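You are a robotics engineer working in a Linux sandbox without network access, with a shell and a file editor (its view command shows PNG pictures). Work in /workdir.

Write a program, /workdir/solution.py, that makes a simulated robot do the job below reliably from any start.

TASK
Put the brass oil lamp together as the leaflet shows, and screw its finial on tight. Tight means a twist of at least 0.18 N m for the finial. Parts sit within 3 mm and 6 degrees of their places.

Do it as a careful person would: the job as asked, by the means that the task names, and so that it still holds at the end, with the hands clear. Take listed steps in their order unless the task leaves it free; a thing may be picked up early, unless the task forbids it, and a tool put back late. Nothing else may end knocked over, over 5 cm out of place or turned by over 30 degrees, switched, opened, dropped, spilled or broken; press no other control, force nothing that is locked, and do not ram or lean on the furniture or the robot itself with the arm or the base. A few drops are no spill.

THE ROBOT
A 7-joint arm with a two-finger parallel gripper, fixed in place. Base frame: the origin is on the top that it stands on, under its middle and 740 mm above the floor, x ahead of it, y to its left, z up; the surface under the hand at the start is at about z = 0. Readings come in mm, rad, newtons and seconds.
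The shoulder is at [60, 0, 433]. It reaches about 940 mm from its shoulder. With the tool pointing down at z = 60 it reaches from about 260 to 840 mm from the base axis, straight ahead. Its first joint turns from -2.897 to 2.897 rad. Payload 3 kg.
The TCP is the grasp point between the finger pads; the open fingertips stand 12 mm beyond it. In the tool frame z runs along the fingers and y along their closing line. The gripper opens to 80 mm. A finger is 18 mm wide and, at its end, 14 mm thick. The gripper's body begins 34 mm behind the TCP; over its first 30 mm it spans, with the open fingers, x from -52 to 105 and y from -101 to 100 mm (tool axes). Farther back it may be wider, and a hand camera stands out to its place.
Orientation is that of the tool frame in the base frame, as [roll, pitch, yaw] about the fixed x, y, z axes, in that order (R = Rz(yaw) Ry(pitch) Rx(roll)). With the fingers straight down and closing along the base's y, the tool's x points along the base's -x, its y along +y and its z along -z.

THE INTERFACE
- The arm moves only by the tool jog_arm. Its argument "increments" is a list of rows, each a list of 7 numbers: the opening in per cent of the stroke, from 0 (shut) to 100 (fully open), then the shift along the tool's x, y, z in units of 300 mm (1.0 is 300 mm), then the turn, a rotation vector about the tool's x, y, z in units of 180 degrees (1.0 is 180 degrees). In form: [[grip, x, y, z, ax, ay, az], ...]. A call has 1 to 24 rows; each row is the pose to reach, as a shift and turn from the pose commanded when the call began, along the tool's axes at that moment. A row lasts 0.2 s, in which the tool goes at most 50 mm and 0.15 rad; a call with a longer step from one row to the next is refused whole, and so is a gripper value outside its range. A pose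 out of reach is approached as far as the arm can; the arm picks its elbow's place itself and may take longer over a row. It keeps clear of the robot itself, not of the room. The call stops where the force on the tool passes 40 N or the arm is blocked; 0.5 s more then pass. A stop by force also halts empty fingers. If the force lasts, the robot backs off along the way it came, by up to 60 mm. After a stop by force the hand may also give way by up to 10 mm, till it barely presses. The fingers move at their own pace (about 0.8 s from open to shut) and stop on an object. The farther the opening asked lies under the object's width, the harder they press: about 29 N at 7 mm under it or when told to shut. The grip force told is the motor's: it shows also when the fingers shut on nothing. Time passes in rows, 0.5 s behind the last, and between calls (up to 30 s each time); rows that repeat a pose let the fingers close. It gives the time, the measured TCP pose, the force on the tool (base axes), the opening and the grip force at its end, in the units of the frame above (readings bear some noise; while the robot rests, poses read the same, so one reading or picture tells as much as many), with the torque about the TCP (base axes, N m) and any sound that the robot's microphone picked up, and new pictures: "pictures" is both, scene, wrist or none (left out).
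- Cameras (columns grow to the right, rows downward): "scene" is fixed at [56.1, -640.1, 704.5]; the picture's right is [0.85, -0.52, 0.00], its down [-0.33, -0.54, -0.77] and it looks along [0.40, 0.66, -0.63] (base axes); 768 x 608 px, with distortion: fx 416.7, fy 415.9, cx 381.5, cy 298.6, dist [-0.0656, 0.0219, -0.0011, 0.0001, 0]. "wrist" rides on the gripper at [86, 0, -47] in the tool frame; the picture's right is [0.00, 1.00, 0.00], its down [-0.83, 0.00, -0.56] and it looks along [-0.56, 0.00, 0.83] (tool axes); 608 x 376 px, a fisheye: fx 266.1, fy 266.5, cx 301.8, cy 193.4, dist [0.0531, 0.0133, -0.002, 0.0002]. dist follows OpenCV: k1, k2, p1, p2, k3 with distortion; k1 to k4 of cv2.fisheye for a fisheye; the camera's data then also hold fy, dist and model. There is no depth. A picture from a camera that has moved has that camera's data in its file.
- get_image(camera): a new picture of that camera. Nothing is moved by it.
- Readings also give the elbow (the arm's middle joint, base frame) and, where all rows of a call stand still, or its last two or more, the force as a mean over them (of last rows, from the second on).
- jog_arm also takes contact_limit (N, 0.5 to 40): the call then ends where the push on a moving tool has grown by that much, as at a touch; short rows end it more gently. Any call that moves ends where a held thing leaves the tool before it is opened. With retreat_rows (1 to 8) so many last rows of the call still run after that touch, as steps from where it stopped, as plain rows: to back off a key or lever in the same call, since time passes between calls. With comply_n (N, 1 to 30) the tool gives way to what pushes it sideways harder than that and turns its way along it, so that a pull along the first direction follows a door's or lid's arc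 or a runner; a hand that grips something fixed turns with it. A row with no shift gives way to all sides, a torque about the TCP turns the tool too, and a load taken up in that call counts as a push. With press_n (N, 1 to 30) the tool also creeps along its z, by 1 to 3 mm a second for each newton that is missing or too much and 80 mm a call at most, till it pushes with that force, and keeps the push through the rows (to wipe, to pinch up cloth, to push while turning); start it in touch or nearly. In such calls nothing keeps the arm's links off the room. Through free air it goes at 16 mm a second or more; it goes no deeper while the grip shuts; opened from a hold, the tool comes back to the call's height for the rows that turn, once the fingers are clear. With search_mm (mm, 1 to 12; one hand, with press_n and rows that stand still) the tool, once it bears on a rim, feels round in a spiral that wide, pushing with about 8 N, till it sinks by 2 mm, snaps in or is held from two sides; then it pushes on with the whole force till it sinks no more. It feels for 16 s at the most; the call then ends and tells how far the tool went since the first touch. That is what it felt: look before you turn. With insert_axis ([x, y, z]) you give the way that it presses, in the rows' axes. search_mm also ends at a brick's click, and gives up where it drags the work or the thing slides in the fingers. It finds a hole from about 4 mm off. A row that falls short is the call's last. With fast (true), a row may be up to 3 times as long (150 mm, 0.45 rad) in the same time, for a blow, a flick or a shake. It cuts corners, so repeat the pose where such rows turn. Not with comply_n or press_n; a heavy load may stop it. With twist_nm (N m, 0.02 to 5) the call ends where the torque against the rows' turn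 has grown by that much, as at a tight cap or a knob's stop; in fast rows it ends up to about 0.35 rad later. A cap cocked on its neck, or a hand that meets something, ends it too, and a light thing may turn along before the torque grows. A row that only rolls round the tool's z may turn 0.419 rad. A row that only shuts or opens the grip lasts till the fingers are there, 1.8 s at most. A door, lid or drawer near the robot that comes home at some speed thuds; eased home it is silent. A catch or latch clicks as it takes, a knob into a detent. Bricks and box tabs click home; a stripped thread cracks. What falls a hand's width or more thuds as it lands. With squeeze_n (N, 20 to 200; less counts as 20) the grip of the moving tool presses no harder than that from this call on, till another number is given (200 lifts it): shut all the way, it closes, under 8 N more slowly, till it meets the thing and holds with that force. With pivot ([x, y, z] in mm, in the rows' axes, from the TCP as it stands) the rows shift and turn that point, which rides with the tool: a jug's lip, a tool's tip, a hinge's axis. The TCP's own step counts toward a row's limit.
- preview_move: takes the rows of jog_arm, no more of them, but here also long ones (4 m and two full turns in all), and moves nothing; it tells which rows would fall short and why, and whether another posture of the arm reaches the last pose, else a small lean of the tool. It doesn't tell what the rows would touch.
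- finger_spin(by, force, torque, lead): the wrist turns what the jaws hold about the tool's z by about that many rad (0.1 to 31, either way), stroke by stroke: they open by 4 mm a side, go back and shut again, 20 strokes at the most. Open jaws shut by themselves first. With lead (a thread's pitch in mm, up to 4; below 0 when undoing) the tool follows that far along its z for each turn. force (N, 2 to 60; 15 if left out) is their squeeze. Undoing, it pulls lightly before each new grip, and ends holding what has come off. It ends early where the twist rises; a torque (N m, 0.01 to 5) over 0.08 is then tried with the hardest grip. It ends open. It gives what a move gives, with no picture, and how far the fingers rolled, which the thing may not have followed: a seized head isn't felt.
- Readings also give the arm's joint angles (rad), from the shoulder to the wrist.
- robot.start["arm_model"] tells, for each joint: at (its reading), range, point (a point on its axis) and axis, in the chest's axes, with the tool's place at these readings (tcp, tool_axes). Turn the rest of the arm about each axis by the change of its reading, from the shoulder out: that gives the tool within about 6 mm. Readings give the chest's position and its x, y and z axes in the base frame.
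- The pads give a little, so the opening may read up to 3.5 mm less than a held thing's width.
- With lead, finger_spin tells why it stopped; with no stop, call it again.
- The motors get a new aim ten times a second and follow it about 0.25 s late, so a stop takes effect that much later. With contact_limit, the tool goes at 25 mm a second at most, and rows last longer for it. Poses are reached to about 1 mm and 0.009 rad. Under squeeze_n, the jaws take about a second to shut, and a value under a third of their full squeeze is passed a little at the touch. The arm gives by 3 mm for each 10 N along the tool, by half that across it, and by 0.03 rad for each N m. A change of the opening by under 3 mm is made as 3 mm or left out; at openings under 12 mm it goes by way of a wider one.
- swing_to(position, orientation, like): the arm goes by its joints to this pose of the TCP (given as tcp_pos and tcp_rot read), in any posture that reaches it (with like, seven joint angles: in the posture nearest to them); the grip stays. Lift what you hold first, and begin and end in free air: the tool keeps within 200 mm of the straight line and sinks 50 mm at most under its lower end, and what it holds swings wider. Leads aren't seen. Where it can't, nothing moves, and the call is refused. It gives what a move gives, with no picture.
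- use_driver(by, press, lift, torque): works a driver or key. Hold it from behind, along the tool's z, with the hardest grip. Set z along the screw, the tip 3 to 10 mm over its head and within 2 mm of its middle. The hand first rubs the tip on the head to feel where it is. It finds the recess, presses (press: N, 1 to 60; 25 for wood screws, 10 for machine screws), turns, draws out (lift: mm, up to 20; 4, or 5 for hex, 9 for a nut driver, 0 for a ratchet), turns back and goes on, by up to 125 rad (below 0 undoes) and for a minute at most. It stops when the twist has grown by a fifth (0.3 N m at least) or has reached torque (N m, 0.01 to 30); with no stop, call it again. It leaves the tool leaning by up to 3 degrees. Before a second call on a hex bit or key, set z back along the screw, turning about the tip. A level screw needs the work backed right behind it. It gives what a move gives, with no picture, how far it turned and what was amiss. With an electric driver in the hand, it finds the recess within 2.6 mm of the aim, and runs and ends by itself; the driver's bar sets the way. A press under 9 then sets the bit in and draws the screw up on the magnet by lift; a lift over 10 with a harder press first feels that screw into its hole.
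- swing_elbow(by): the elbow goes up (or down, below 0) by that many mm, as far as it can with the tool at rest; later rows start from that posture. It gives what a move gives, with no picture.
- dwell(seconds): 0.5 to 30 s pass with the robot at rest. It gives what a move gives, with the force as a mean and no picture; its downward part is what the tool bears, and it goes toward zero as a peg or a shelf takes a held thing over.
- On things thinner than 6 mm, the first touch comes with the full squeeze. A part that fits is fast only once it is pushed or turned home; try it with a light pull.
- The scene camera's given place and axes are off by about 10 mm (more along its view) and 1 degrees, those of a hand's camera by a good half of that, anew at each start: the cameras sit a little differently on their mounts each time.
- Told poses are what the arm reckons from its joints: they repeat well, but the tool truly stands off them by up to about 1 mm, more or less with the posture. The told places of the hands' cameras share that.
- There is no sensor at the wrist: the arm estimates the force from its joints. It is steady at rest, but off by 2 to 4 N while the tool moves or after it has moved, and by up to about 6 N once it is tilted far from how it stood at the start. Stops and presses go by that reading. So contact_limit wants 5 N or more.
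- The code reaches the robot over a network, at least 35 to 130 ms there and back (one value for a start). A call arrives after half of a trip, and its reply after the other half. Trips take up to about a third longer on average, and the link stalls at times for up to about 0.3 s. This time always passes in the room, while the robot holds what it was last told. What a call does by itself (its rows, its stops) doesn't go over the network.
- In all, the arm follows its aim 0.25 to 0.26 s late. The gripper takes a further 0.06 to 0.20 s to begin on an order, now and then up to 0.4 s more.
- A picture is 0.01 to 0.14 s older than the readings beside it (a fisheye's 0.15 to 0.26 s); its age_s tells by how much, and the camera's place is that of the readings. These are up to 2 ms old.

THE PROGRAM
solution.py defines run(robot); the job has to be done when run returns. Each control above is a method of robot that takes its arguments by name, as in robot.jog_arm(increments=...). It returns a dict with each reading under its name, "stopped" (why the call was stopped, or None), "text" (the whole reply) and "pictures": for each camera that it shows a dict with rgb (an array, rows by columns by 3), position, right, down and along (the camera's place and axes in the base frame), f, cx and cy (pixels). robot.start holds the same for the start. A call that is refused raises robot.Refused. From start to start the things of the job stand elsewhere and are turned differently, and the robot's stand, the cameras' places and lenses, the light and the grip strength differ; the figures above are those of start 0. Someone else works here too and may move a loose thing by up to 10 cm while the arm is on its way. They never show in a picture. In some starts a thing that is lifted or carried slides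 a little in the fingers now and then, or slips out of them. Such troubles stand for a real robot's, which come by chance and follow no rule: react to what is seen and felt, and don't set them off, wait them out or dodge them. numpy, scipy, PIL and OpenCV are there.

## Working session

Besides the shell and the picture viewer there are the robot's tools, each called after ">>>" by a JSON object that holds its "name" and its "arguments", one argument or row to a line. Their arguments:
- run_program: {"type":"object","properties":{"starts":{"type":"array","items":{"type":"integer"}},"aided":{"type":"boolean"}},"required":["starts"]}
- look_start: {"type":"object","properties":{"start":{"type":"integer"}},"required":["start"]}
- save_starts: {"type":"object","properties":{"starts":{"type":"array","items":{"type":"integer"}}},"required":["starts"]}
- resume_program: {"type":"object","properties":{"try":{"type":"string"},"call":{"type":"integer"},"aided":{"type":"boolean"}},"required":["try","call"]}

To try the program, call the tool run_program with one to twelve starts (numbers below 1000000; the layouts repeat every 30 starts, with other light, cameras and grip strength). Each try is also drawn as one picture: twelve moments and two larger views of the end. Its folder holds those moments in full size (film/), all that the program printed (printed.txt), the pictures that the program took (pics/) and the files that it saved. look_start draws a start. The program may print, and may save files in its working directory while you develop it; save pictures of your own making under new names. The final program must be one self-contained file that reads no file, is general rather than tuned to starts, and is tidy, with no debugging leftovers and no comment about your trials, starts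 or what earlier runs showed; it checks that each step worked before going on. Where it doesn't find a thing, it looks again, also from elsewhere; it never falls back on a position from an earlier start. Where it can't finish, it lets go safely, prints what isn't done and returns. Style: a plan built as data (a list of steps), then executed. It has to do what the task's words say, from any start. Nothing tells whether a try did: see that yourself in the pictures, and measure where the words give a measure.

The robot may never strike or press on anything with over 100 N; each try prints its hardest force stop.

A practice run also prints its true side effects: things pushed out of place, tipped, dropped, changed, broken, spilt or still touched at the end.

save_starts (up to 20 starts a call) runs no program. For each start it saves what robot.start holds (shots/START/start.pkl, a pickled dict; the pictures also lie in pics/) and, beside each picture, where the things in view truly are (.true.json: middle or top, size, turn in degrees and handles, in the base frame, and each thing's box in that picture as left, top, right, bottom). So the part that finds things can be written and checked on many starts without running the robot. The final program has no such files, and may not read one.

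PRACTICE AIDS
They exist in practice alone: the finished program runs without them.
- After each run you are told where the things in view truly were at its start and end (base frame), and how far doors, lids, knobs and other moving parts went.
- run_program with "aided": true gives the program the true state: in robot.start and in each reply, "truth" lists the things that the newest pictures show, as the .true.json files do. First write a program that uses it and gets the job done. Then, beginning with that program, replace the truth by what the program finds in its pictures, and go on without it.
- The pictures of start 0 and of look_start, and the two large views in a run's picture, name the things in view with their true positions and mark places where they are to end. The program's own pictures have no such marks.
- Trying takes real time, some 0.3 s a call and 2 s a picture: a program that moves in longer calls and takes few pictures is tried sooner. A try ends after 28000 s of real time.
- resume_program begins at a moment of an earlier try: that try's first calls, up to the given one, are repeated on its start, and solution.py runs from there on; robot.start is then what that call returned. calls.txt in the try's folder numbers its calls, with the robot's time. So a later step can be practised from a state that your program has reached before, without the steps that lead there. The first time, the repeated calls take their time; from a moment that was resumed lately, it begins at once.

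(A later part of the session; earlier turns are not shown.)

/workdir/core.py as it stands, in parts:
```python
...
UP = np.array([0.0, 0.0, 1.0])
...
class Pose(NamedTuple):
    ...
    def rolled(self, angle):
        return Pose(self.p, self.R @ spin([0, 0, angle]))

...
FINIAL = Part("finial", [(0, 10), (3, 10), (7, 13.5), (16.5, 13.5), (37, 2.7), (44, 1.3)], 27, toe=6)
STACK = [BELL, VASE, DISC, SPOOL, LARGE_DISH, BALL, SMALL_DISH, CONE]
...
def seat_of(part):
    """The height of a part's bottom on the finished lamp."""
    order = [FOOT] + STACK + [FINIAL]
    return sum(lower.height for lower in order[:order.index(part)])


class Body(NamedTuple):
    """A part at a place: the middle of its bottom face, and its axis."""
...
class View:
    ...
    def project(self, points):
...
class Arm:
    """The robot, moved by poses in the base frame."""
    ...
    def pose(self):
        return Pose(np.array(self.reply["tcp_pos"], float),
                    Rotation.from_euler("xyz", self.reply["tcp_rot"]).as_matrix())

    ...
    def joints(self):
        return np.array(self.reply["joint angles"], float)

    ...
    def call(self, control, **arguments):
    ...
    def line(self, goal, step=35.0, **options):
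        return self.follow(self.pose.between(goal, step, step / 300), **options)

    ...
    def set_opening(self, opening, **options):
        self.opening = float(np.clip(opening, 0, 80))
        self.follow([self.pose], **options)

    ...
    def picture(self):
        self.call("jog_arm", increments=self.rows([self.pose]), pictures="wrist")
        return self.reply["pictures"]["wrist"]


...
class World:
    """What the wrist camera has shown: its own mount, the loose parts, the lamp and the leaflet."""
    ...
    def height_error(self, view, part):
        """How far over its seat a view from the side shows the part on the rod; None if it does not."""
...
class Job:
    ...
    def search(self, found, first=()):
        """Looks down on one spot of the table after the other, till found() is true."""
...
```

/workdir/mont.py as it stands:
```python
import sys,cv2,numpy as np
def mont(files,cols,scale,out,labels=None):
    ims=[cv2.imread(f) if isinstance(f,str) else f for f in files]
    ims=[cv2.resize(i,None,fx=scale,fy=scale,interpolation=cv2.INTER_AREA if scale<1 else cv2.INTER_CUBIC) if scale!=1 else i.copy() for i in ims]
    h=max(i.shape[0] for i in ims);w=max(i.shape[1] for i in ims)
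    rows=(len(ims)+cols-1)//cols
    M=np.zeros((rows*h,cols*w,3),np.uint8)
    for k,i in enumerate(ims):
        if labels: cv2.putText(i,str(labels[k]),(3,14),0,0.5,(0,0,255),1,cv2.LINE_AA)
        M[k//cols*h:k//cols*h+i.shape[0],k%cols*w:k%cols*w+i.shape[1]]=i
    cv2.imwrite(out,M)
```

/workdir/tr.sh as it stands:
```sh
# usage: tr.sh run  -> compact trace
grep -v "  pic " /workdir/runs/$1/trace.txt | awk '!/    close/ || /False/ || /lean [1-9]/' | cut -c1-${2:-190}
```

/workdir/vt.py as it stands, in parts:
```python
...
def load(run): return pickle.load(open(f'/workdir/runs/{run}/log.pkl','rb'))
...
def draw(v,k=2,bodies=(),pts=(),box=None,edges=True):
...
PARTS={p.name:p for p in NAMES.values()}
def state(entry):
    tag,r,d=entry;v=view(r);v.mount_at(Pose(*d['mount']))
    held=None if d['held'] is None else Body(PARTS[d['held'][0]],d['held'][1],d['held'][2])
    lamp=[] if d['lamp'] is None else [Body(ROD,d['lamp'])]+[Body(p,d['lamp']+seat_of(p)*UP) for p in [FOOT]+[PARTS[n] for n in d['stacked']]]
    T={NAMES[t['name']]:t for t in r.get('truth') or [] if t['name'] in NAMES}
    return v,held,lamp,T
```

```bash
cd /workdir; ls runs | head -40 | tr '\n' ' '; ls tmp/*.py | tr '\n' ' '; for d in runs/00* runs/01[0-8]*; do echo "== $d $(wc -l < $d/printed.txt) $(head -c 150 $d/printed.txt | tr '\n' '|')"; done
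```

```text
002_start1 004_start0 005_start12 006_start12 007_start12 008_start12 009_start12 010_start12 011_start12 012_start13 013_start13 014_start13 015_start13 016_start13 017_start13 018_start13 019_start0 019_start1 019_start2 019_start3 019_start4 019_start5 019_start6 019_start7 019_start8 019_start9 020_start13 021_start13 022_start13 023_start12 023_start14 024_start12 025_start0 025_start1 025_start2 025_start3 025_start4 025_start5 027_start1 027_start2 tmp/b0.py tmp/b2.py tmp/b3.py tmp/bores.py tmp/cal.py tmp/cal2.py tmp/cal3.py tmp/core_fake_snapshot.py tmp/e30.py tmp/exp1.py tmp/exp_a.py tmp/exp_b.py tmp/exp_c.py tmp/fa.py tmp/fake.py tmp/held.py tmp/ik1.py tmp/ik2.py tmp/ik3.py tmp/inset.py tmp/lay.py tmp/layouts.py tmp/leaf.py tmp/offplan.py tmp/ortho.py tmp/prof.py tmp/prof2.py tmp/prof3.py tmp/prof4.py tmp/prof5.py tmp/prof6.py tmp/reach.py tmp/rec_job.py tmp/rep.py tmp/show.py tmp/stand.py tmp/sub.py tmp/sv.py tmp/t.py tmp/wall.py tmp/why.py tmp/why2.py tmp/why3.py == runs/002_start1  
== runs/004_start0 87 /workdir/runs/004_start0 True ['.link', 'solution.py', 'printed.txt', 'pics']|{'name': 'lamp foot', 'centre': [405.0, 174.0, 103.0], 'size': [120.0, 1
== runs/005_start12 27 [483.9, -34.5, 384.8] [3.141, 0.0, -3.141] [0.162, -0.319, -0.239, 2.532, -0.094, 0.922, -0.009] [397.9 -34.1 432.3] [ 0.5629 -0.0012 -0.8265] ['stopp
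== runs/006_start12 26 [-0.414, -0.239, 0.616, 2.609, 0.206, 0.738, 0.742]|[-0.284, -0.223, 0.483, 2.609, 0.152, 0.735, -0.112]|[-0.164, -0.213, 0.36, 2.613, 0.108, 0.733, -
== runs/007_start12 44 swing [ 0.    0.   -0.   -0.   -0.01  0.01  0.  ] 3.2|[475.8, 78.7, 224.6] [558.2  57.6 272.3]|[476.5, 79.5, 224.5] [559.3  58.4 272.1]|[476.5, 79.5, 
== runs/008_start12 33 time: 117.1|tcp_pos: [375.4, -124.7, 360.3]|tcp_rot: [-3.142, 0.005, 2.754]|contact_force: [-1.0, 0.4, -2.3]|moment: [0.14, 0.03, -0.02]|finger_gap: 4
== runs/009_start12 53 swing [-0.11 -0.    0.11 -0.   -0.    0.01  0.01] 119.5|swing [ 1.54  0.   -1.54  0.   -0.    0.    0.01] 123.5|swing [ 0. -0. -0.  0. -0. -0. -0.] 12
== runs/010_start12 15 2 248.6 21.6 24.2 [-1.2, 0.4, -2.2] [([312.0, 131.0, 13.0], 0)]|5 249.7 21.6 23.6 [-2.7, 0.8, -3.3] [([312.0, 131.0, 17.0], 0)]|10 250.9 21.6 23.8 [-0
== runs/011_start12 20 176.6 21.4 24.2 [-1.7, 2.1, 0.5] None []|5 177.8 21.4 24.0 [-0.7, 1.0, -4.4] None [([167.0, -223.0, 18.0], 0)]|20 179.5 21.4 24.4 [-0.6, 1.2, -4.6] No
== runs/012_start13 82 surveyed 9 2 | t 12.0 q [ 0.1 -0.3 -0.5  2.4 -0.1  1.3  0.1] gap 80.1  |  options 15 [np.float64(0.0), np.float64(0.01), np.float64(0.03)]|cal | t 15.
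== runs/013_start13 19   options 12 [0.6, 0.6, 0.6]|shut finial tilt 0.25 [-0.3 -0.2 -0.9] | t 388.3 q [ 0.4  1.1 -0.2  1.5  0.5  0.8  0.6] gap 26.4  |lifted [([688.0, 175.0
== runs/014_start13 65   options 12 [0.6, 0.6, 0.6]|shut finial tilt 0.25 [-0.4  0.3  0. ] | t 388.2 q [ 0.4  1.1 -0.2  1.5  0.5  0.8  0.6] gap 26.4  |lifted [([688.0, 175.0
== runs/015_start13 22 open yaw 2.389 [0.22, -0.22, -0.06] 45.3 0.0 35.0 103.0 None|shut yaw 2.389 [0.33, -0.15, -0.12] 26.2 26.2 35.0 103.0 None|[0.22, -0.19, 0.04] None 0 
== runs/016_start13 34 yaw 131 0.03 45.3 0.0 35.0 103.0  |yaw 127 0.14 45.3 0.1 35.0 103.0  |yaw 121 -0.02 45.3 0.0 35.0 103.0  |yaw 116 -0.13 45.3 0.0 35.0 103.0  |yaw 111 
== runs/017_start13 19 nm 0.05 step 0.05 turned 0.05 0.01 45.3 0.1 35.0 103.0  stopped in row 3: the torque grew by the amount asked; the commanded p|nm 0.1 step 0.05 turned
== runs/018_start13 15 0 0.02 0.22 0.04 26.4 34.0 103.0|1 0.08 0.27 0.05 26.2 34.0 103.0|2 0.0 0.27 0.04 26.4 29.0 103.0|3 0.01 -0.03 -0.19 26.6 29.0 103.0|4 -0.25 0.01 -0.0bash: runs/002_start1/printed.txt: No such file or directory
head: cannot open 'runs/002_start1/printed.txt' for reading: No such file or directory
```

```bash
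cd /workdir; for n in 014 015 016 017 018; do echo "== $n"; tail -36 runs/${n}_start13/printed.txt | cut -c1-150; done; tail -30 runs/018_start13/solution.py
```

```text
== 014
chest position: [-0.0, -0.1, 433.1]
chest axes: [[1.0, 0.0, 0.0], [0.0, 1.0, 0.0], [0.0, 0.0, 1.0]]
fingers rolled: 17.279
strokes: 7
spun [([384.0, 161.0, 221.0], 0)] {'name': 'finial', 'centre': [384.0, 161.0, 221.0], 'size': [27.0, 27.0, 44.0], 'yaw': 166.0, 'tilt': 0, 'foot_top_z
time: 599.4
tcp_pos: [384.2, 160.8, 212.9]
tcp_rot: [-3.141, -0.005, 1.908]
contact_force: [-1.6, -0.5, 1.1]
mean force: [-1.8, -0.65, 1.04]
moment: [0.12, -0.15, 0.18]
finger_gap: 41.6
finger_force: 0.0
joint angles: [0.162, -0.056, 0.311, 2.847, 0.065, 0.347, 1.646]
elbow: [116.0, 34.6, 753.1]
chest position: [-0.0, -0.1, 433.1]
chest axes: [[1.0, 0.0, 0.0], [0.0, 1.0, 0.0], [0.0, 0.0, 1.0]]
fingers rolled: 15.708
strokes: 6
spun [([384.0, 161.0, 219.0], 0)] {'name': 'finial', 'centre': [384.0, 161.0, 219.0], 'size': [27.0, 27.0, 44.0], 'yaw': -15.0, 'tilt': 0, 'foot_top_z
time: 637.6
tcp_pos: [384.1, 160.9, 211.4]
tcp_rot: [-3.14, -0.004, 2.389]
contact_force: [-1.8, -1.2, 0.2]
mean force: [-1.72, -1.33, 0.22]
moment: [0.21, -0.27, -0.14]
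finger_gap: 41.4
finger_force: 0.1
joint angles: [0.19, -0.049, 0.281, 2.847, 0.047, 0.346, 1.178]
elbow: [118.3, 35.0, 753.0]
chest position: [-0.0, -0.1, 433.1]
chest axes: [[1.0, 0.0, 0.0], [0.0, 1.0, 0.0], [0.0, 0.0, 1.0]]
fingers rolled: 5.707
strokes: 4
stopped: the twist at the wrist rose to the torque asked for
spun [([384.0, 161.0, 218.0], 0)] {'name': 'finial', 'centre': [384.0, 161.0, 218.0], 'size': [27.0, 27.0, 44.0], 'yaw': 35.0, 'tilt': 0, 'foot_top_z'
== 015
open yaw 2.389 [0.22, -0.22, -0.06] 45.3 0.0 35.0 103.0 None
shut yaw 2.389 [0.33, -0.15, -0.12] 26.2 26.2 35.0 103.0 None
[0.22, -0.19, 0.04] None 0 yaw 2.373 [0.31, -0.22, 0.04] 26.4 25.9 34.0 103.0 None
[0.23, -0.23, 0.04] None 1 yaw 2.353 [0.19, -0.32, 0.01] 26.4 26.1 34.0 103.0 None
[0.13, -0.29, 0.2] None 2 yaw 2.330 [0.17, -0.29, 0.06] 26.4 25.3 33.0 103.0 None
[0.1, -0.23, 0.17] None 3 yaw 2.314 [0.13, -0.19, 0.11] 26.4 25.8 32.0 103.0 None
[0.08, -0.21, 0.22] None 4 yaw 2.295 [0.07, -0.24, 0.16] 26.4 25.6 31.0 103.0 None
[0.1, -0.21, 0.23] None 5 yaw 2.272 [0.13, -0.22, 0.15] 26.4 26.1 30.0 103.0 None
[0.12, -0.12, 0.26] None 6 yaw 2.251 [0.15, -0.14, 0.07] 26.4 26.2 30.0 103.0 None
[0.06, -0.16, 0.18] None 7 yaw 2.236 [0.13, -0.08, 0.13] 26.4 26.1 29.0 103.0 None
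[0.08, -0.11, 0.07] None 8 yaw 2.215 [0.08, -0.12, 0.03] 26.4 26.3 29.0 103.0 None
open yaw 2.206 [0.08, -0.12, -0.1] 45.3 0.0 29.0 103.0 None
  options 0 []
no way of reaching it
  options 28 [0.03, 0.03, 0.03]
75 [443.6 111.1 105.1]
  options 26 [0.0, 0.0, 0.0]
120 [460.8 174.6 149.9]
  options 26 [0.0, 0.0, 0.0]
165 [460.  174.3 194.3]
  options 24 [0.0, 0.0, 0.0]
210 [460. 174. 240.]
== 016
yaw 131 0.03 45.3 0.0 35.0 103.0  
yaw 127 0.14 45.3 0.1 35.0 103.0  
yaw 121 -0.02 45.3 0.0 35.0 103.0  
yaw 116 -0.13 45.3 0.0 35.0 103.0  
yaw 111 -0.03 45.3 0.0 35.0 103.0  
yaw 106 0.02 45.3 0.0 35.0 103.0  
yaw 101 0.09 45.3 0.0 35.0 103.0  
yaw 95 -0.01 45.3 0.0 35.0 103.0  
shut
yaw 133 0.22 26.4 25.2 32.0 103.0  
yaw 127 0.27 26.4 26.1 27.0 103.0  
yaw 122 0.15 26.6 26.3 27.0 103.0  
yaw 117 0.12 26.6 26.2 27.0 103.0  
yaw 111 -0.06 26.6 26.0 27.0 103.0  
yaw 106 0.05 26.4 26.2 26.0 103.0  
yaw 102 0.14 26.2 25.8 26.0 103.0  
yaw 96 0.21 26.4 25.9 26.0 103.0  
yaw 91 0.23 26.4 25.8 26.0 103.0  
yaw 86 0.1 26.4 26.2 25.0 103.0  
yaw 81 0.19 26.4 26.3 25.0 103.0  
yaw 76 0.19 26.4 25.8 25.0 103.0  
yaw 70 0.01 26.6 25.3 25.0 103.0  
yaw 65 0.04 26.4 25.7 24.0 103.0  
yaw 60 0.01 26.4 26.3 24.0 103.0  
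yaw 55 0.11 26.4 25.9 24.0 103.0  
yaw 49 0.0 26.4 25.9 24.0 103.0  
yaw 44 0.0 26.4 26.5 24.0 103.0  
yaw 39 -0.2 26.2 25.6 24.0 103.0  
yaw 35 -0.02 26.4 25.6 24.0 103.0  
yaw 35 0.01 26.4 26.3 24.0 103.0  
yaw 35 -0.06 26.4 26.0 23.0 103.0  
yaw 35 -0.17 45.3 0.0 23.0 103.0  
yaw 35 -0.16 45.3 0.0 23.0 103.0  
yaw 35 -0.07 45.3 0.1 23.0 103.0  
== 017
nm 0.05 step 0.05 turned 0.05 0.01 45.3 0.1 35.0 103.0  stopped in row 3: the torque grew by the amount asked; the commanded p
nm 0.1 step 0.05 turned 0.60 -0.1 45.3 0.0 35.0 103.0  
nm 0.15 step 0.05 turned 0.60 -0.13 45.3 0.2 35.0 103.0  
nm 0.2 step 0.05 turned 0.13 -0.02 45.3 0.1 35.0 103.0  stopped in row 4: the torque grew by the amount asked; the commanded p
nm 0.25 step 0.05 turned 0.60 -0.07 45.3 0.0 35.0 103.0  
nm 0.2 step 0.05 turned 0.02 -0.21 26.4 25.9 35.0 103.0  stopped in row 2: the torque grew by the amount asked; the commanded p
nm 0.25 step 0.05 turned 0.02 -0.13 26.4 26.5 35.0 103.0  stopped in row 2: the torque grew by the amount asked; the commanded p
nm 0.3 step 0.05 turned 0.33 -0.04 26.4 25.9 33.0 103.0  stopped in row 9: the torque grew by the amount asked; the commanded p
nm 0.35 step 0.05 turned 0.13 -0.12 26.4 25.9 33.0 103.0  stopped in row 4: the torque grew by the amount asked; the commanded p
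nm 0.4 step 0.05 turned 0.59 0.13 26.6 26.5 31.0 103.0  
nm 0.5 step 0.05 turned 0.38 0.01 26.4 25.7 30.0 103.0  stopped in row 9: the torque grew by the amount asked; the commanded p
nm 0.6 step 0.05 turned 0.59 0.18 26.6 25.8 27.0 103.0  
nm 0.4 step 0.15 turned 0.52 -0.12 26.4 26.2 27.0 103.0  stopped in row 4: the torque grew by the amount asked; the commanded p
nm 0.5 step 0.15 turned 0.59 0.04 26.6 26.2 26.0 103.0  
nm 0.6 step 0.15 turned 0.59 0.19 26.6 25.8 25.0 103.0  
['fingers rolled: 3.002', 'strokes: 3']
23.0 102.0
['fingers rolled: 3.002', 'strokes: 2']
20.0 101.0
== 018
0 0.02 0.22 0.04 26.4 34.0 103.0
1 0.08 0.27 0.05 26.2 34.0 103.0
2 0.0 0.27 0.04 26.4 29.0 103.0
3 0.01 -0.03 -0.19 26.6 29.0 103.0
4 -0.25 0.01 -0.04 26.4 29.0 103.0
5 -0.09 0.18 -0.05 26.4 28.0 103.0
6 -0.04 0.09 -0.1 26.4 28.0 103.0
7 -0.11 0.25 0.03 26.4 27.0 103.0
[-1.5, -1.4, 0.2] 26.4
[384.3, 161.2, 220.3] [-3.7, -2.0, 5.3] 26.4 25.6 None
[384.4, 161.2, 220.2] [-6.1, -3.5, 12.2] 26.4 25.9 None
[384.4, 161.3, 220.1] [-5.5, -6.0, 17.4] 26.4 26.3 None
[384.4, 161.9, 216.9] [-7.0, -1.1, 16.0] 26.4 26.4 None
[384.5, 161.9, 216.9] [-10.7, -0.3, 24.8] 26.4 26.0 None
[384.4, 162.0, 216.9] [-1.4, -2.7, 0.3] 26.4 26.4 stopped in row 2: the force on the tool passed its limit at 48 N (the readings are from after the st
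          j.survey();j.origins=[b.base[:2] for b in j.world.loose.values()];j.calibrate()
          for part in STACK:
            for attempt in range(3):
                try: j.thread(part);break
                except Failure as e:
                    print('FAILURE',e)
                    if j.held is not None: raise
                    j.arm.opening=60;j.arm.line(backed(j.arm.pose,60));j.world.look('lost');print(j.world.tell(part))
                    if part not in j.world.loose or j.world.loose[part].axis[2]<0.9: raise
        j.stand_finial();j.screw()
    except (Failure,GiveUp) as e: print('END',e)
    finally: pickle.dump(LOG,open('log.pkl','wb'))

def run(robot):
    j=Job(robot);arm=j.arm;w=j.world
    try:
        for t,r in pickle.load(open('/workdir/runs/012_start13/log.pkl','rb')): w.note(r['truth'])
        w.loose={};w.stacked=STACK+[FINIAL];arm.opening=45
        P=Pose(w.lamp+[0.4,-0.1,214],arm.pose.R@spin([0,0,-0.3]));arm.line(P)
        for k in range(8):
            arm.set_opening(0,squeeze_n=200);m0=arm.reply['moment'][2];p=arm.pose
            arm.call('jog_arm',increments=arm.rows(p.between(Pose(p.p,p.R@spin([0,0,0.16])),2,0.025)),pictures='none');m1=arm.reply['moment'][2];g=arm.gap
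            arm.set_opening(36);m2=arm.reply['moment'][2];w.look('x')
            print(k,m0,m1,m2,g,w.raw['finial']['yaw'],w.raw['lamp foot']['yaw'])
        arm.line(arm.pose.at_height(221));arm.set_opening(0,squeeze_n=200);print(arm.reply['contact_force'],arm.gap)
        for k in range(9):
            arm.call('jog_arm',increments=[[0,0,0,1/300,0,0,0],[0,0,0,2/300,0,0,0]],pictures='none');r=arm.reply;print(r['tcp_pos'],r['contact_force'],r['finger_gap'],r['finger_force'],r['stopped'])
            if r['stopped'] or r['tcp_pos'][2]<211: break
        arm.set_opening(40)
    except (Failure,GiveUp) as e: print('END',e)
```

```bash
cd /workdir; grep -B2 -A3 finger_spin runs/030_start2/calls.txt | tail -22 | tr '\n' ';'; echo; sh tr.sh 030_start6 200 | awk '$1>640' | grep -v "arm room" | cut -c1-220; grep finger_spin runs/030_start6/calls.txt; cat > tmp/exp2.py <<'EOF'

def run(robot):
    np.set_printoptions(precision=2,suppress=True,linewidth=200)
    arm=Arm(robot);arm.opening=43
    def yaws():
        arm.picture();T={t['name']:t for t in arm.reply['truth']};return T['finial']['yaw'],T['lamp foot']['yaw'],T['finial']['centre'][2]
    P=Pose(np.array([295.3,227.9,214.0]),arm.pose.R);P=P.rolled(np.clip(-0.4-arm.joints[6],-2.5,2.5));arm.line(P);print(arm.joints,yaws())
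    def stroke(N,n=6,step=0.1):
        arm.line(P)
        if N: arm.set_opening(0,squeeze_n=N)
        f=arm.reply['finger_force'];ms=[];gs=[]
        for k in range(n):
            arm.call('jog_arm',increments=[[arm.opening/0.8,0,0,0,0,0,step/np.pi]],pictures='none');ms.append(arm.reply['moment'][2]);gs.append(arm.gap)
            if arm.reply['stopped'] or arm.reply.get('heard'): print(arm.reply['stopped'],arm.reply.get('heard'))
        arm.set_opening(40)
        print('N',N,f,'mean %.3f'%np.mean(ms[1:]),np.array(ms),np.array(gs),yaws(),flush=True)
    for N in [0,0]+[20]*11+[0]+[25]*3+[30]*3+[0]+[35]*3+[60]*4+[0]: stroke(N)
EOF
cat core.py tmp/exp2.py > solution.py
```

```text
--;251 518.0 s jog_arm;252 520.0 s jog_arm;253 563.8 s finger_spin;254 564.7 s jog_arm;255 570.0 s jog_arm;256 571.4 s jog_arm;257 594.2 s finger_spin;258 595.4 s jog_arm;259 596.2 s jog_arm;260 597.1 s jog_arm;--;264 604.4 s jog_arm;265 606.4 s jog_arm;266 667.8 s finger_spin;267 668.7 s jog_arm;268 674.0 s jog_arm;269 675.4 s jog_arm;270 703.0 s finger_spin;271 704.0 s jog_arm;272 704.8 s jog_arm;273 707.5 s jog_arm;
 641.3   ! jog_arm start_thread>enter tcp [447.1 -28.7 220.5] gap 26.4 F [-0.3, -0.8, 1.2] stopped in row 3: it sank and bears again, or is held from two sides; the commanded pose is now the measured 
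 641.3 enter [  0.2   0.3 202.2]
 668.3   ! finger_spin start_thread tcp [447.5 -29.7 219.8] gap 41.2 F [0.9, -0.4, -1.2]   6.004
 680.8     height finial 4.5 [   4.5 1058.5 1159. ] [448.0, -29.0, 223.0]
 680.8 sits_at finial True real 746 q [ 1.9  0.8 -1.6  2.6  0.6  0.9  1.5]
 682.2   ! detour 3
 750.6   ! finger_spin screw_tight tcp [447.  -29.  215.6] gap 41.2 F [0.8, 0.2, -0.9]   13.998
 816.3   ! finger_spin screw_tight tcp [446.7 -29.1 211.8] gap 41.6 F [-0.6, -0.9, 0.8]   13.998
 888.7   ! finger_spin screw_tight tcp [447.5 -29.1 212.3] gap 41.2 F [-0.8, 0.1, 0.6] the twist at the wrist rose to the torque asked for  7.749
 890.4   before -5.0 43.0
 896.6   wrench False (-5.0, 43.0)
 903.6   wrench False (-5.0, 43.0)
 910.3   wrench False (-5.0, 43.0)
 917.1   wrench False (-6.0, 43.0)
 960.1   ! finger_spin screw_tight tcp [447.7 -29.1 216.7] gap 41.2 F [0.0, 0.7, 0.4] the twist at the wrist rose to the torque asked for  2.129
 967.3   wrench False (-7.0, 43.0)
 974.1   wrench False (-7.0, 43.0)
 981.6   wrench False (-8.0, 43.0)
 985.8   ! jog_arm screw_tight tcp [446.8 -29.2 213.9] gap 26.4 F [0.8, 0.1, 0.1] stopped in row 2: the torque grew by the amount asked; the commanded pose is now the measured one  
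 987.8   wrench True (-4.0, 43.0)
1002.2   wrench False (-4.0, 43.0)
1006.5   ! jog_arm screw_tight tcp [447.4 -29.3 214.6] gap 26.4 F [-0.1, -0.5, 1.4] stopped in row 2: the torque grew by the amount asked; the commanded pose is now the measured one  
1008.4   wrench True (-4.0, 43.0)
1014.2   wrench False (-5.0, 42.0)
1018.6   ! jog_arm screw_tight tcp [446.6 -29.3 214.4] gap 26.7 F [0.1, -0.1, 0.5] stopped in row 3: the torque grew by the amount asked; the commanded pose is now the measured one  
1020.7   wrench True (-5.0, 42.0)
1027.9     height finial 4.0 [   4.  1055.5 1150. ] [448.0, -30.0, 218.0]
1027.9 sits_at finial True real 1675 q [-0.6  0.1  0.3  2.4  0.2  1.  -2.6]
349 668.3 s finger_spin
365 750.6 s finger_spin
369 816.3 s finger_spin
373 888.7 s finger_spin
402 960.1 s finger_spin
```

>>> {"name": "resume_program", "arguments": {
  "try": "030_start2",
  "call": 267,
  "aided": true
}}

```text
start 2: the program ran to its end; ended at 957 s after 287 calls; force stops 0; side effects: none; picture: runs/031_start2/film.png
truly, at the start (base frame, mm): lamp foot middle [295.0, 228.0, 103.0], turned -8.0 degrees; bell piece middle [170.0, 165.0, 9.0], turned -98.0 degrees; vase piece middle [303.0, 551.0, 15.0], turned -122.0 degrees; disc piece middle [188.0, 37.0, 6.0], turned -53.0 degrees; spool piece middle [177.0, 461.0, 12.0], turned 18.0 degrees; large oil dish middle [345.0, 18.0, 13.0], turned 33.0 degrees; ball piece middle [184.0, 298.0, 10.0], turned 163.0 degrees; small oil dish middle [100.0, 261.0, 11.0], turned -88.0 degrees; cone piece middle [226.0, -114.0, 6.0], turned -125.0 degrees; finial middle [253.0, 331.0, 14.0], turned 14.0 degrees; leaflet middle [535.0, 333.0, 133.0], turned -94.0 degrees
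truly, at the end (base frame, mm): lamp foot middle [295.0, 228.0, 103.0], turned -8.0 degrees; bell piece middle [295.0, 228.0, 41.0], turned -61.0 degrees; large oil dish middle [295.0, 228.0, 129.0], turned 110.0 degrees; small oil dish middle [295.0, 228.0, 173.0], turned -142.0 degrees; cone piece middle [295.0, 228.0, 190.0], turned -60.0 degrees; finial middle [295.0, 228.0, 218.0], turned -51.0 degrees; leaflet middle [535.0, 333.0, 133.0], turned -94.0 degrees
6.5 mean -0.046 [-0.14 -0.06  0.   -0.07 -0.06 -0.04] [26.5 26.5 26.5 26.5 26.5 26.5] (94.0, -8.0, 218.0)
N 20 16.4 mean 0.004 [-0.02 -0.04  0.03  0.08  0.04 -0.09] [26.5 26.5 26.5 26.5 26.5 26.5] (60.0, -8.0, 218.0)
N 20 17.2 mean 0.060 [-0.11 -0.03  0.07  0.11  0.12  0.03] [26.2 26.2 26.2 26.2 26.5 26.2] (27.0, -8.0, 218.0)
N 20 16.5 mean -0.010 [-0.04 -0.12  0.04  0.    0.05 -0.02] [26.7 26.5 26.5 26.5 26.7 26.7] (13.0, -8.0, 218.0)
N 20 16.6 mean 0.068 [0.06 0.06 0.11 0.01 0.04 0.12] [26.7 26.5 26.7 26.7 26.5 26.5] (7.0, -8.0, 218.0)
N 20 16.4 mean 0.018 [ 0.07 -0.02  0.1  -0.02 -0.06  0.09] [26.7 26.5 26.7 26.9 26.7 26.5] (5.0, -8.0, 218.0)
N 20 16.6 mean 0.116 [ 0.   -0.01  0.28  0.11  0.12  0.08] [26.7 26.5 26.7 26.7 26.7 26.5] (4.0, -8.0, 218.0)
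N 0 0.1 mean -0.008 [ 0.03 -0.01 -0.04  0.03  0.   -0.02] [40.3 40.3 40.3 40.3 40.3 40.3] (4.0, -8.0, 218.0)
N 25 25.0 mean 0.108 [0.09 0.06 0.05 0.2  0.07 0.16] [26.7 26.5 26.5 26.7 26.7 26.7] (-1.0, -8.0, 218.0)
N 25 24.9 mean 0.104 [0.09 0.08 0.09 0.18 0.11 0.06] [26.5 26.5 26.5 26.5 26.7 26.7] (-5.0, -8.0, 218.0)
N 25 26.0 mean 0.130 [ 0.2   0.24  0.11 -0.04  0.29  0.05] [26.  26.5 26.5 26.5 26.5 26.7] (-9.0, -8.0, 218.0)
N 30 29.2 mean 0.088 [ 0.05  0.07  0.07 -0.02  0.12  0.2 ] [26.2 26.5 26.5 26.5 26.5 26.7] (-10.0, -8.0, 218.0)
N 30 25.3 mean 0.136 [0.16 0.21 0.08 0.1  0.11 0.18] [26.2 26.5 26.7 26.5 26.5 26.7] (-11.0, -8.0, 218.0)
N 30 25.6 mean 0.116 [0.08 0.1  0.09 0.09 0.21 0.09] [26.2 26.2 26.5 26.7 26.5 26.7] (-12.0, -8.0, 218.0)
N 0 0.1 mean -0.064 [-0.06 -0.08 -0.1  -0.06 -0.06 -0.02] [39.7 39.7 39.7 39.7 39.7 39.7] (-12.0, -8.0, 218.0)
N 35 33.7 mean 0.302 [0.12 0.23 0.28 0.5  0.31 0.19] [26.2 26.  26.  26.  26.2 26.5] (-24.0, -8.0, 218.0)
N 35 33.0 mean 0.142 [ 0.11 -0.08  0.06  0.47  0.17  0.09] [26.7 26.7 26.2 26.  26.2 26.5] (-25.0, -8.0, 218.0)
N 35 34.5 mean 0.118 [ 0.29  0.12 -0.12  0.25  0.26  0.08] [26.7 26.7 26.5 26.  26.2 26.5] (-27.0, -8.0, 218.0)
N 60 42.7 mean 0.192 [ 0.4   0.29  0.29  0.32  0.11 -0.05] [26.2 26.2 26.2 26.7 26.7 26.2] (-43.0, -8.0, 218.0)
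N 60 43.0 mean 0.262 [0.12 0.24 0.25 0.49 0.18 0.15] [26.2 26.  26.2 26.2 26.5 26.5] (-48.0, -8.0, 218.0)
N 60 43.0 mean 0.246 [0.05 0.16 0.2  0.46 0.32 0.09] [26.2 26.2 26.  26.2 26.5 26.5] (-49.0, -8.0, 218.0)
N 60 42.9 mean 0.202 [0.23 0.17 0.   0.36 0.33 0.15] [26.2 26.2 26.  26.2 26.5 26.7] (-51.0, -8.0, 218.0)
N 0 0.1 mean -0.060 [-0.13 -0.04 -0.07 -0.06 -0.05 -0.08] [39.5 39.5 39.5 39.5 39.5 39.5] (-51.0, -8.0, 218.0)
```

```bash
cd /workdir; cat runs/031_start2/printed.txt | head -12
```

```text
[ 1.   -0.15 -0.27  2.96 -0.09  0.32 -0.44] (-95.0, -8.0, 218.0)
N 0 0.1 mean -0.040 [-0.03  0.    0.   -0.14 -0.01 -0.05] [41.4 41.4 41.4 41.4 41.4 41.4] (-95.0, -8.0, 218.0)
N 0 0.1 mean -0.050 [-0.11 -0.03 -0.1   0.   -0.06 -0.06] [41.4 41.4 41.4 41.4 41.4 41.4] (-95.0, -8.0, 218.0)
N 20 16.9 mean -0.058 [-0.02 -0.01 -0.1  -0.02 -0.08 -0.08] [26.2 26.2 26.2 26.2 26.2 26.2] (-130.0, -8.0, 218.0)
N 20 16.8 mean -0.016 [ 0.02  0.03 -0.12 -0.09  0.07  0.03] [26.7 26.7 26.7 26.7 26.7 26.7] (-164.0, -8.0, 218.0)
N 20 17.3 mean -0.106 [-0.04 -0.11 -0.16 -0.12 -0.11 -0.03] [26.5 26.5 26.5 26.5 26.5 26.5] (162.0, -8.0, 218.0)
N 20 17.5 mean -0.058 [-0.02 -0.03 -0.07 -0.1  -0.1   0.01] [26.9 26.9 26.9 26.9 26.9 26.9] (128.0, -8.0, 218.0)
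N 20 16.5 mean -0.046 [-0.14 -0.06  0.   -0.07 -0.06 -0.04] [26.5 26.5 26.5 26.5 26.5 26.5] (94.0, -8.0, 218.0)
N 20 16.4 mean 0.004 [-0.02 -0.04  0.03  0.08  0.04 -0.09] [26.5 26.5 26.5 26.5 26.5 26.5] (60.0, -8.0, 218.0)
N 20 17.2 mean 0.060 [-0.11 -0.03  0.07  0.11  0.12  0.03] [26.2 26.2 26.2 26.2 26.5 26.2] (27.0, -8.0, 218.0)
N 20 16.5 mean -0.010 [-0.04 -0.12  0.04  0.    0.05 -0.02] [26.7 26.5 26.5 26.5 26.7 26.7] (13.0, -8.0, 218.0)
N 20 16.6 mean 0.068 [0.06 0.06 0.11 0.01 0.04 0.12] [26.7 26.5 26.7 26.7 26.5 26.5] (7.0, -8.0, 218.0)
```

```bash
cd /workdir; grep -h "height " runs/030_*/trace.txt runs/027_*/trace.txt | python3 -c "
import sys,re,collections
seat={'bell':41,'vase':65,'disc':86,'spool':104,'large':129,'ball':152,'small':173,'cone':190,'finial':218}
D=collections.defaultdict(list)
for l in sys.stdin:
    m=re.search(r'height (\w+)(?: dish)? (\S+) \[.*\] \[.*, ([\d.]+)\]',l)
    if m and m[2]!='None': D[m[1]].append(round(float(m[2])-(float(m[3])-seat[m[1]]),1))
for k,v in D.items(): print(k,sorted(v))
"; cat tmp/show.py | head -30; python3 - <<'EOF'
import sys; sys.path.insert(0,'/workdir')
from vt import *
L=load('030_start6');e=L[-1];v,held,lamp,T=state(e)
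b=Body(FINIAL,e[2]['lamp']+196*UP);c=v.project(b.middle)
a=draw(v,4,[b]+lamp[-2:],box=(c[0]-80,c[1]-80,c[0]+80,c[1]+80))
cv2.imwrite('tmp/m.png',np.hstack([a,cv2.resize(v.rgb[...,::-1],(1035,640))]))
EOF
```

```text
bell [-1.5, -0.5, -0.5, -0.5, -0.5, -0.5, 0.0, 0.0, 0.5, 0.5, 1.0, 1.0]
vase [-1.5, -1.0, -1.0, -1.0, -0.5, -0.5, 0.0, 0.5, 1.0, 2.0, 2.0, 2.0]
disc [2.0, 2.0, 2.0, 2.0, 2.0, 2.5, 2.5, 3.0, 3.5, 3.5, 4.0, 4.0]
spool [-1.0, -1.0, -0.5, -0.5, -0.5, -0.5, 0.0, 0.0, 0.5, 2.0, 2.0, 2.5]
large [0.5, 0.5, 0.5, 1.0, 1.0, 1.0, 1.0, 1.5, 1.5, 1.5, 1.5, 4.0]
ball [-2.0, -1.5, -1.0, -0.5, -0.5, -0.5, -0.5, 0.0, 1.0, 1.0, 1.5, 1.5]
small [0.0, 0.0, 0.0, 0.0, 0.5, 0.5, 1.0, 1.0, 1.5, 1.5, 1.5, 3.0]
cone [-1.5, -1.5, -1.5, -1.0, -0.5, -0.5, 0.0, 0.0, 1.0, 1.0, 1.5, 1.5]
finial [-1.5, -1.5, -1.0, -1.0, -0.5, -0.5, 0.0, 0.0, 0.5, 0.5, 0.5, 0.5, 1.0, 1.0, 1.5, 1.5, 2.0, 3.0, 3.0, 3.0, 3.5, 4.0]
import sys; sys.path.insert(0,'/workdir')
from vt import *
log=load(sys.argv[1]);part=PARTS[sys.argv[2]];ims=[]
for t in map(float,sys.argv[3:]):
    e=min(log,key=lambda e:abs(e[1]['time']-t));v,held,lamp,T=state(e);B=[]
    if part in T:
        c=T[part];a=np.sin(np.radians(c['tilt']))*heading(np.radians(c['yaw']))+np.cos(np.radians(c['tilt']))*UP
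        B=[Body(part,np.array(c['centre'])-a*part.height/2,a)]
    im=draw(v,1,B);cv2.putText(im,'%.0f'%e[1]['time'],(5,20),0,.7,(0,255,255),2);ims.append(im)
ims+=[0*ims[0]]*(len(ims)%2)
cv2.imwrite('tmp/m.png',np.vstack([np.hstack(ims[i:i+2]) for i in range(0,len(ims),2)]))
```

View /workdir/tmp/m.png

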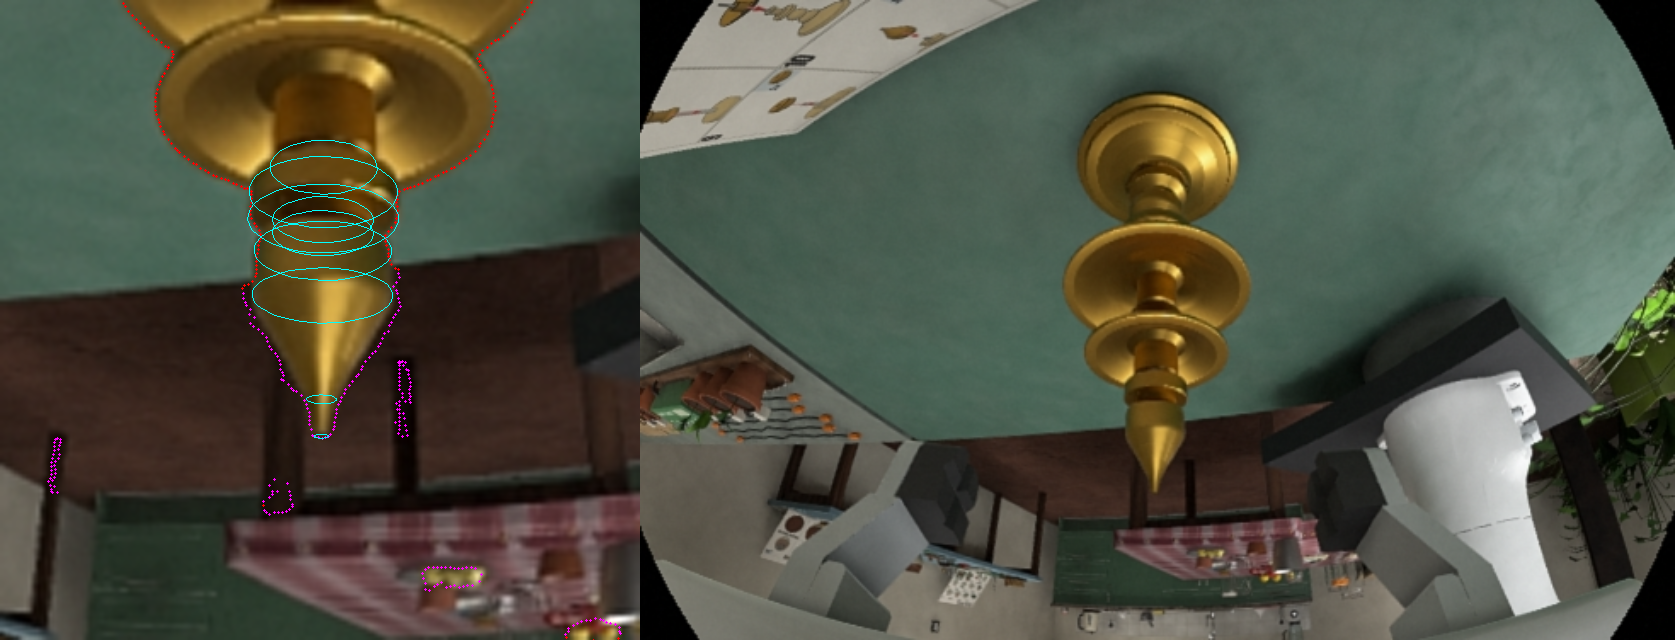

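```bash
cd /workdir; cat > tmp/hgt.py <<'EOF'
import sys; sys.path.insert(0,'/workdir')
from vt import *
import glob,collections
def go(run):
    out=[]
    for e in load(run):
        if not e[0].endswith('sits_at'): continue
        v,held,lamp,T=state(e);st=[PARTS[n] for n in e[2]['stacked']]
        part=FINIAL if not e[0].startswith('is_seated') else STACK[len(st)]
        if part not in T or T[part]['centre'][2]<30: continue
        true=T[part]['centre'][2]-seat_of(part)-part.height/2
        w=World.__new__(World);w.things=[];w.named={};w.lamp=e[2]['lamp'];w.stacked=st;b=v.brass;r=[]
        for m in (b,ndimage.binary_erosion(b),ndimage.binary_erosion(b,np.ones((3,3)))):
            v.brass=m;h=w.height_error(v,part);r.append((None if h is None else round(float(h-true),1),round(float(v.dbg[1]/v.dbg[2]),2)))
        out.append((part.name,r))
    return out
from multiprocessing import Pool
D=collections.defaultdict(list)
for o in Pool(2).imap(go,[p[5:] for p in glob.glob('runs/030_*')+glob.glob('runs/027_*')]):
    for n,r in o: D[n].append(r)
for n,R in D.items():
    for k in range(3): print(n,k,sorted(r[k][0] if r[k][0] is not None else 99 for r in R),min(r[k][1] for r in R))
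EOF
OMP_NUM_THREADS=1 python3 tmp/hgt.py
```

```text
bell 0 [-1.5, -0.5, -0.5, -0.5, -0.5, -0.5, 0.0, 0.0, 0.5, 1.0, 1.0, 1.0] 0.72
bell 1 [-2.0, -1.5, -1.5, -1.5, -1.0, -1.0, -1.0, -0.5, -0.5, -0.5, 0.0, 0.0] 0.74
bell 2 [-2.5, -2.0, -2.0, -2.0, -1.5, -1.5, -1.0, -1.0, -0.5, -0.5, -0.5, 0.0] 0.7
vase 0 [-1.5, -1.0, -1.0, -1.0, -0.5, -0.5, 0.0, 0.5, 1.0, 2.0, 2.0, 4.5] 0.79
vase 1 [-2.5, -2.0, -2.0, -2.0, -1.5, -1.0, -0.5, -0.5, 0.5, 0.5, 2.0, 2.0] 0.75
vase 2 [-3.0, -2.5, -2.0, -2.0, -2.0, -1.5, -1.0, -1.0, -0.5, 0.5, 0.5, 2.0] 0.71
disc 0 [1.5, 2.0, 2.0, 2.0, 2.5, 3.0, 3.0, 3.5, 3.5, 4.0, 4.0, 4.0] 0.74
disc 1 [1.0, 1.0, 1.0, 1.5, 2.0, 2.5, 2.5, 3.5, 3.5, 3.5, 3.5, 4.0] 0.61
disc 2 [0.5, 0.5, 1.0, 1.5, 2.0, 2.5, 2.5, 3.0, 3.5, 3.5, 3.5, 4.0] 0.57
spool 0 [-1.0, -1.0, -0.5, -0.5, -0.5, -0.5, 0.0, 0.0, 0.5, 2.0, 2.0, 2.5] 0.77
spool 1 [-1.5, -1.5, -1.0, -1.0, -1.0, -1.0, -1.0, 0.0, 0.5, 0.5, 1.5, 1.5] 0.61
spool 2 [-2.0, -2.0, -1.5, -1.5, -1.0, -1.0, -1.0, -0.5, 0.5, 0.5, 1.0, 1.5] 0.58
large dish 0 [0.5, 0.5, 0.5, 1.0, 1.0, 1.0, 1.0, 1.0, 1.5, 1.5, 1.5, 4.0] 0.83
large dish 1 [0.0, 0.5, 0.5, 1.0, 1.0, 1.0, 1.0, 1.0, 1.5, 1.5, 2.0, 4.5] 0.76
large dish 2 [0.0, 0.5, 0.5, 0.5, 1.0, 1.0, 1.0, 1.0, 1.5, 2.0, 2.0, 4.5] 0.73
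ball 0 [-2.0, -1.5, -1.0, -0.5, -0.5, -0.5, -0.5, 0.0, 1.0, 1.0, 1.5, 1.5] 0.76
ball 1 [-2.5, -2.5, -2.0, -1.5, -1.5, -1.5, -1.0, -1.0, -0.5, -0.5, 0.0, 1.0] 0.7
ball 2 [-3.0, -3.0, -2.0, -2.0, -2.0, -1.5, -1.5, -1.5, -1.0, -0.5, -0.5, 0.5] 0.67
small dish 0 [0.0, 0.0, 0.0, 0.0, 0.5, 0.5, 1.0, 1.0, 1.5, 1.5, 1.5, 3.0] 0.83
small dish 1 [-1.0, -1.0, -1.0, -1.0, -0.5, -0.5, 0.5, 0.5, 0.5, 1.0, 1.0, 3.0] 0.75
small dish 2 [-1.5, -1.5, -1.5, -1.0, -0.5, -0.5, 0.0, 0.5, 0.5, 1.0, 1.0, 2.5] 0.72
cone 0 [-1.5, -1.5, -1.5, -1.0, -0.5, -0.5, 0.0, 0.0, 1.0, 1.0, 1.5, 1.5] 0.66
cone 1 [-2.5, -2.5, -2.5, -2.0, -1.5, -1.5, -1.0, -0.5, 0.0, 0.0, 0.0, 0.5] 0.57
cone 2 [-2.5, -2.5, -2.5, -2.0, -2.0, -1.5, -1.5, -1.0, -1.0, -0.5, 0.0, 0.0] 0.52
finial 0 [-1.5, -1.5, -1.0, -1.0, -0.5, -0.5, 0.0, 0.0, 0.5, 0.5, 0.5, 0.5, 1.0, 1.0, 1.5, 1.5, 2.0, 3.0, 3.0, 3.0, 3.5, 4.0] 0.72
finial 1 [-3.0, -3.0, -2.5, -2.5, -2.0, -2.0, -1.5, -1.5, -1.5, -1.0, -0.5, 0.0, 0.0, 0.0, 0.0, 0.5, 0.5, 1.0, 1.5, 1.5, 2.0, 2.5] 0.71
finial 2 [-4.0, -3.5, -3.5, -3.0, -3.0, -2.5, -2.5, -2.5, -2.0, -2.0, -1.0, -1.0, -0.5, -0.5, 0.0, 0.0, 0.5, 0.5, 0.5, 1.0, 1.5, 1.5] 0.71
```

```bash
cd /workdir; awk '$1>125 && $1<215' runs/030_start18/trace.txt | cut -c1-220; echo ...; awk '$1>425 && $1<470' runs/030_start18/trace.txt | cut -c1-220; python3 tmp/show.py 030_start18 finial 440 443 446 466
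```

```text
 137.0   pic 15 is_seated>sits_at tcp [287.1 421.5 119.6] gap 79.6
 137.0     height vase 0.0 [   0. 1012. 1285.] [199.0, 421.0, 65.0]
 137.0 sits_at vase True real 183 q [ 0.6  0.6  0.4  2.3  0.1  0.5 -2.3]
 140.9   X travel OutOfReach no clear way leads there
 140.9   X visit OutOfReach no pose for it is in reach and clear
 140.9   X take OutOfReach no pose for it is in reach and clear
 144.3   ! detour 3
 144.3   ! refused swing_to was refused: it found no way there; nothing moved
 148.1   ! refused swing_to was refused: it found no way there; nothing moved
 149.7   ! refused swing_to was refused: it found no way there; nothing moved
 149.7   X travel OutOfReach swing_to was refused: it found no way there; nothing moved
 152.7   pic 16 thread>fetch>stand_up>take tcp [261.4 -18.2 133.2] gap 61.6
 152.7     close disc moved [-0.3  0.1  0. ] lean 0 n 84 bore 1 res 0.35 err [ 2.4 -0.   0. ] tilt 0
 155.2   pic 17 thread>fetch>stand_up>take tcp [262.2 -15.   54. ] gap 61.6
 155.2     close disc moved [-0.  0.  0.] lean 0 n 80 bore 1 res 0.30 err [ 2.9 -0.4  0. ] tilt 0
 160.5   pic 18 thread>fetch>stand_up>take tcp [262.8 -15.2  13.1] gap 45.5
 160.5     close disc moved [ 0.7 -0.  -0. ] lean 0 n 73 bore 0 res 0.29 err [ 2.6 -1.4 -0. ] tilt 0
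 163.7 take disc moving_grips True q [ 0.3  0.2 -0.   2.9  2.   0.  -1.2] tilt 0.00 gap 45.5 N 37.5
 180.9   pic 19 thread>fetch>stand_up>put_down tcp [ 48.8 399.8  74.2] gap 62.5
 180.9 put_down [('finial', array([475.5, 372.7,  13.5]), array([-0.4, -0.9,  0. ])), ('disc', array([ 49.6, 399.3,   6. ]), array([0., 0., 1.]))]
 187.0   pic 20 thread>fetch>take tcp [ 35.8 478.2 106.6] gap 62.5
 187.0     close disc moved [-0.1  0.3 -0. ] lean 0 n 84 bore 1 res 0.28 err [ 0.1 -0.4 -0. ] tilt 0
 189.8   pic 21 thread>fetch>take tcp [ 46.3 424.9  46.7] gap 62.5
 189.8     close disc moved [-0. -0. -0.] lean 0 n 83 bore 1 res 0.18 err [-0.5  0.1 -0. ] tilt 0
 195.1   pic 22 thread>fetch>take tcp [ 51.3 399.3  16. ] gap 45.2
 195.1     close disc moved [-0.2  0.3  0. ] lean 0 n 76 bore 1 res 0.32 err [0.3 0.4 0. ] tilt 0
 198.2 take disc threading_grips True q [ 1.7  0.8 -0.   1.8 -0.1  1.3 -0.1] tilt 0.72 gap 45.2 N 37.7
 202.8   pic 23 thread>enter>sight tcp [210.5 453.4 246.2] gap 45.2
 202.8     close disc moved [-0.1 -0.5  0.4] lean 2 n 85 bore 1 res 0.16 err [ 0.1 -0.4  0.5] tilt 3
 202.8     close disc moved [-0.2 -0.6  0.9] lean 0 n 85 bore 1 res 0.29 err [ 0.1 -0.5  1.1] tilt 3
 202.8 sight lamp [198.2 420.3   0. ] [ 0.2 -0.7] q [ 1.2  0.5  0.   1.9 -0.   1.4  0. ]
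 209.8 enter [  0.3  -0.1 199.7]
...
 431.4   pic 49 is_seated>sits_at tcp [286.6 420.8 244.1] gap 79.7
 431.4     height cone 1.0 [  1. 388. 565.] [198.0, 420.0, 190.0]
 431.4 sits_at cone True real 496 q [ 0.6  0.2  0.4  2.3  0.3  0.8 -2.4]
 438.3   pic 50 start_thread>fetch>stand_up>take tcp [458.3 334.1 127.1] gap 42.7
 438.3     close finial moved [ 0.1 -0.1 -0. ] lean 0 n 58 bore 0 res 0.45 err [-0.4 -0.1 -0.5] tilt 90
 441.1   pic 51 start_thread>fetch>stand_up>take tcp [471.2 363.4  53.8] gap 42.7
 441.1     close finial moved [-0.1 -0.5  0. ] lean 0 n 78 bore 0 res 0.42 err [-0.6 -0.5 -0.5] tilt 90
 446.0   pic 52 start_thread>fetch>stand_up>take tcp [478.3 376.8  16. ] gap 26.5
 446.0     close finial moved [-1.2 -5.   0. ] lean 0 n 52 bore 0 res 0.26 err [-2.7 -5.1 -0.5] tilt 90
 447.3   X take Failure the fingers did not close on the finial as they should
 449.5 sits_at finial False real 513 q [ 0.2  0.6  0.4  2.5  0.  -0.2 -0.6]
 457.2   pic 53 start_thread>fetch>stand_up>take tcp [440.7 291.4  91.2] gap 42.5
 457.2     close finial moved [-0.1 -0.  -0. ] lean 0 n 68 bore 0 res 0.51 err [ 0.6 -0.3 -0.5] tilt 90
 459.8   pic 54 start_thread>fetch>stand_up>take tcp [462.9 349.4  41.8] gap 42.5
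 459.8     close finial moved [-0. -0.  0.] lean 0 n 72 bore 0 res 0.58 err [ 0.4  0.4 -0.5] tilt 90
 464.7   pic 55 start_thread>fetch>stand_up>take tcp [475.6 378.   16.2] gap 26.1
 464.7     close finial moved [ 0.5 -0.3  0. ] lean 0 n 62 bore 0 res 0.55 err [-0.1  0.   0.5] tilt 90
 467.6 take finial moving_grips True q [ 1.1  0.6 -0.5  2.5  2.5  1.   0.4] tilt 0.90 gap 26.1 N 37.9
 467.6   ! detour 4
```

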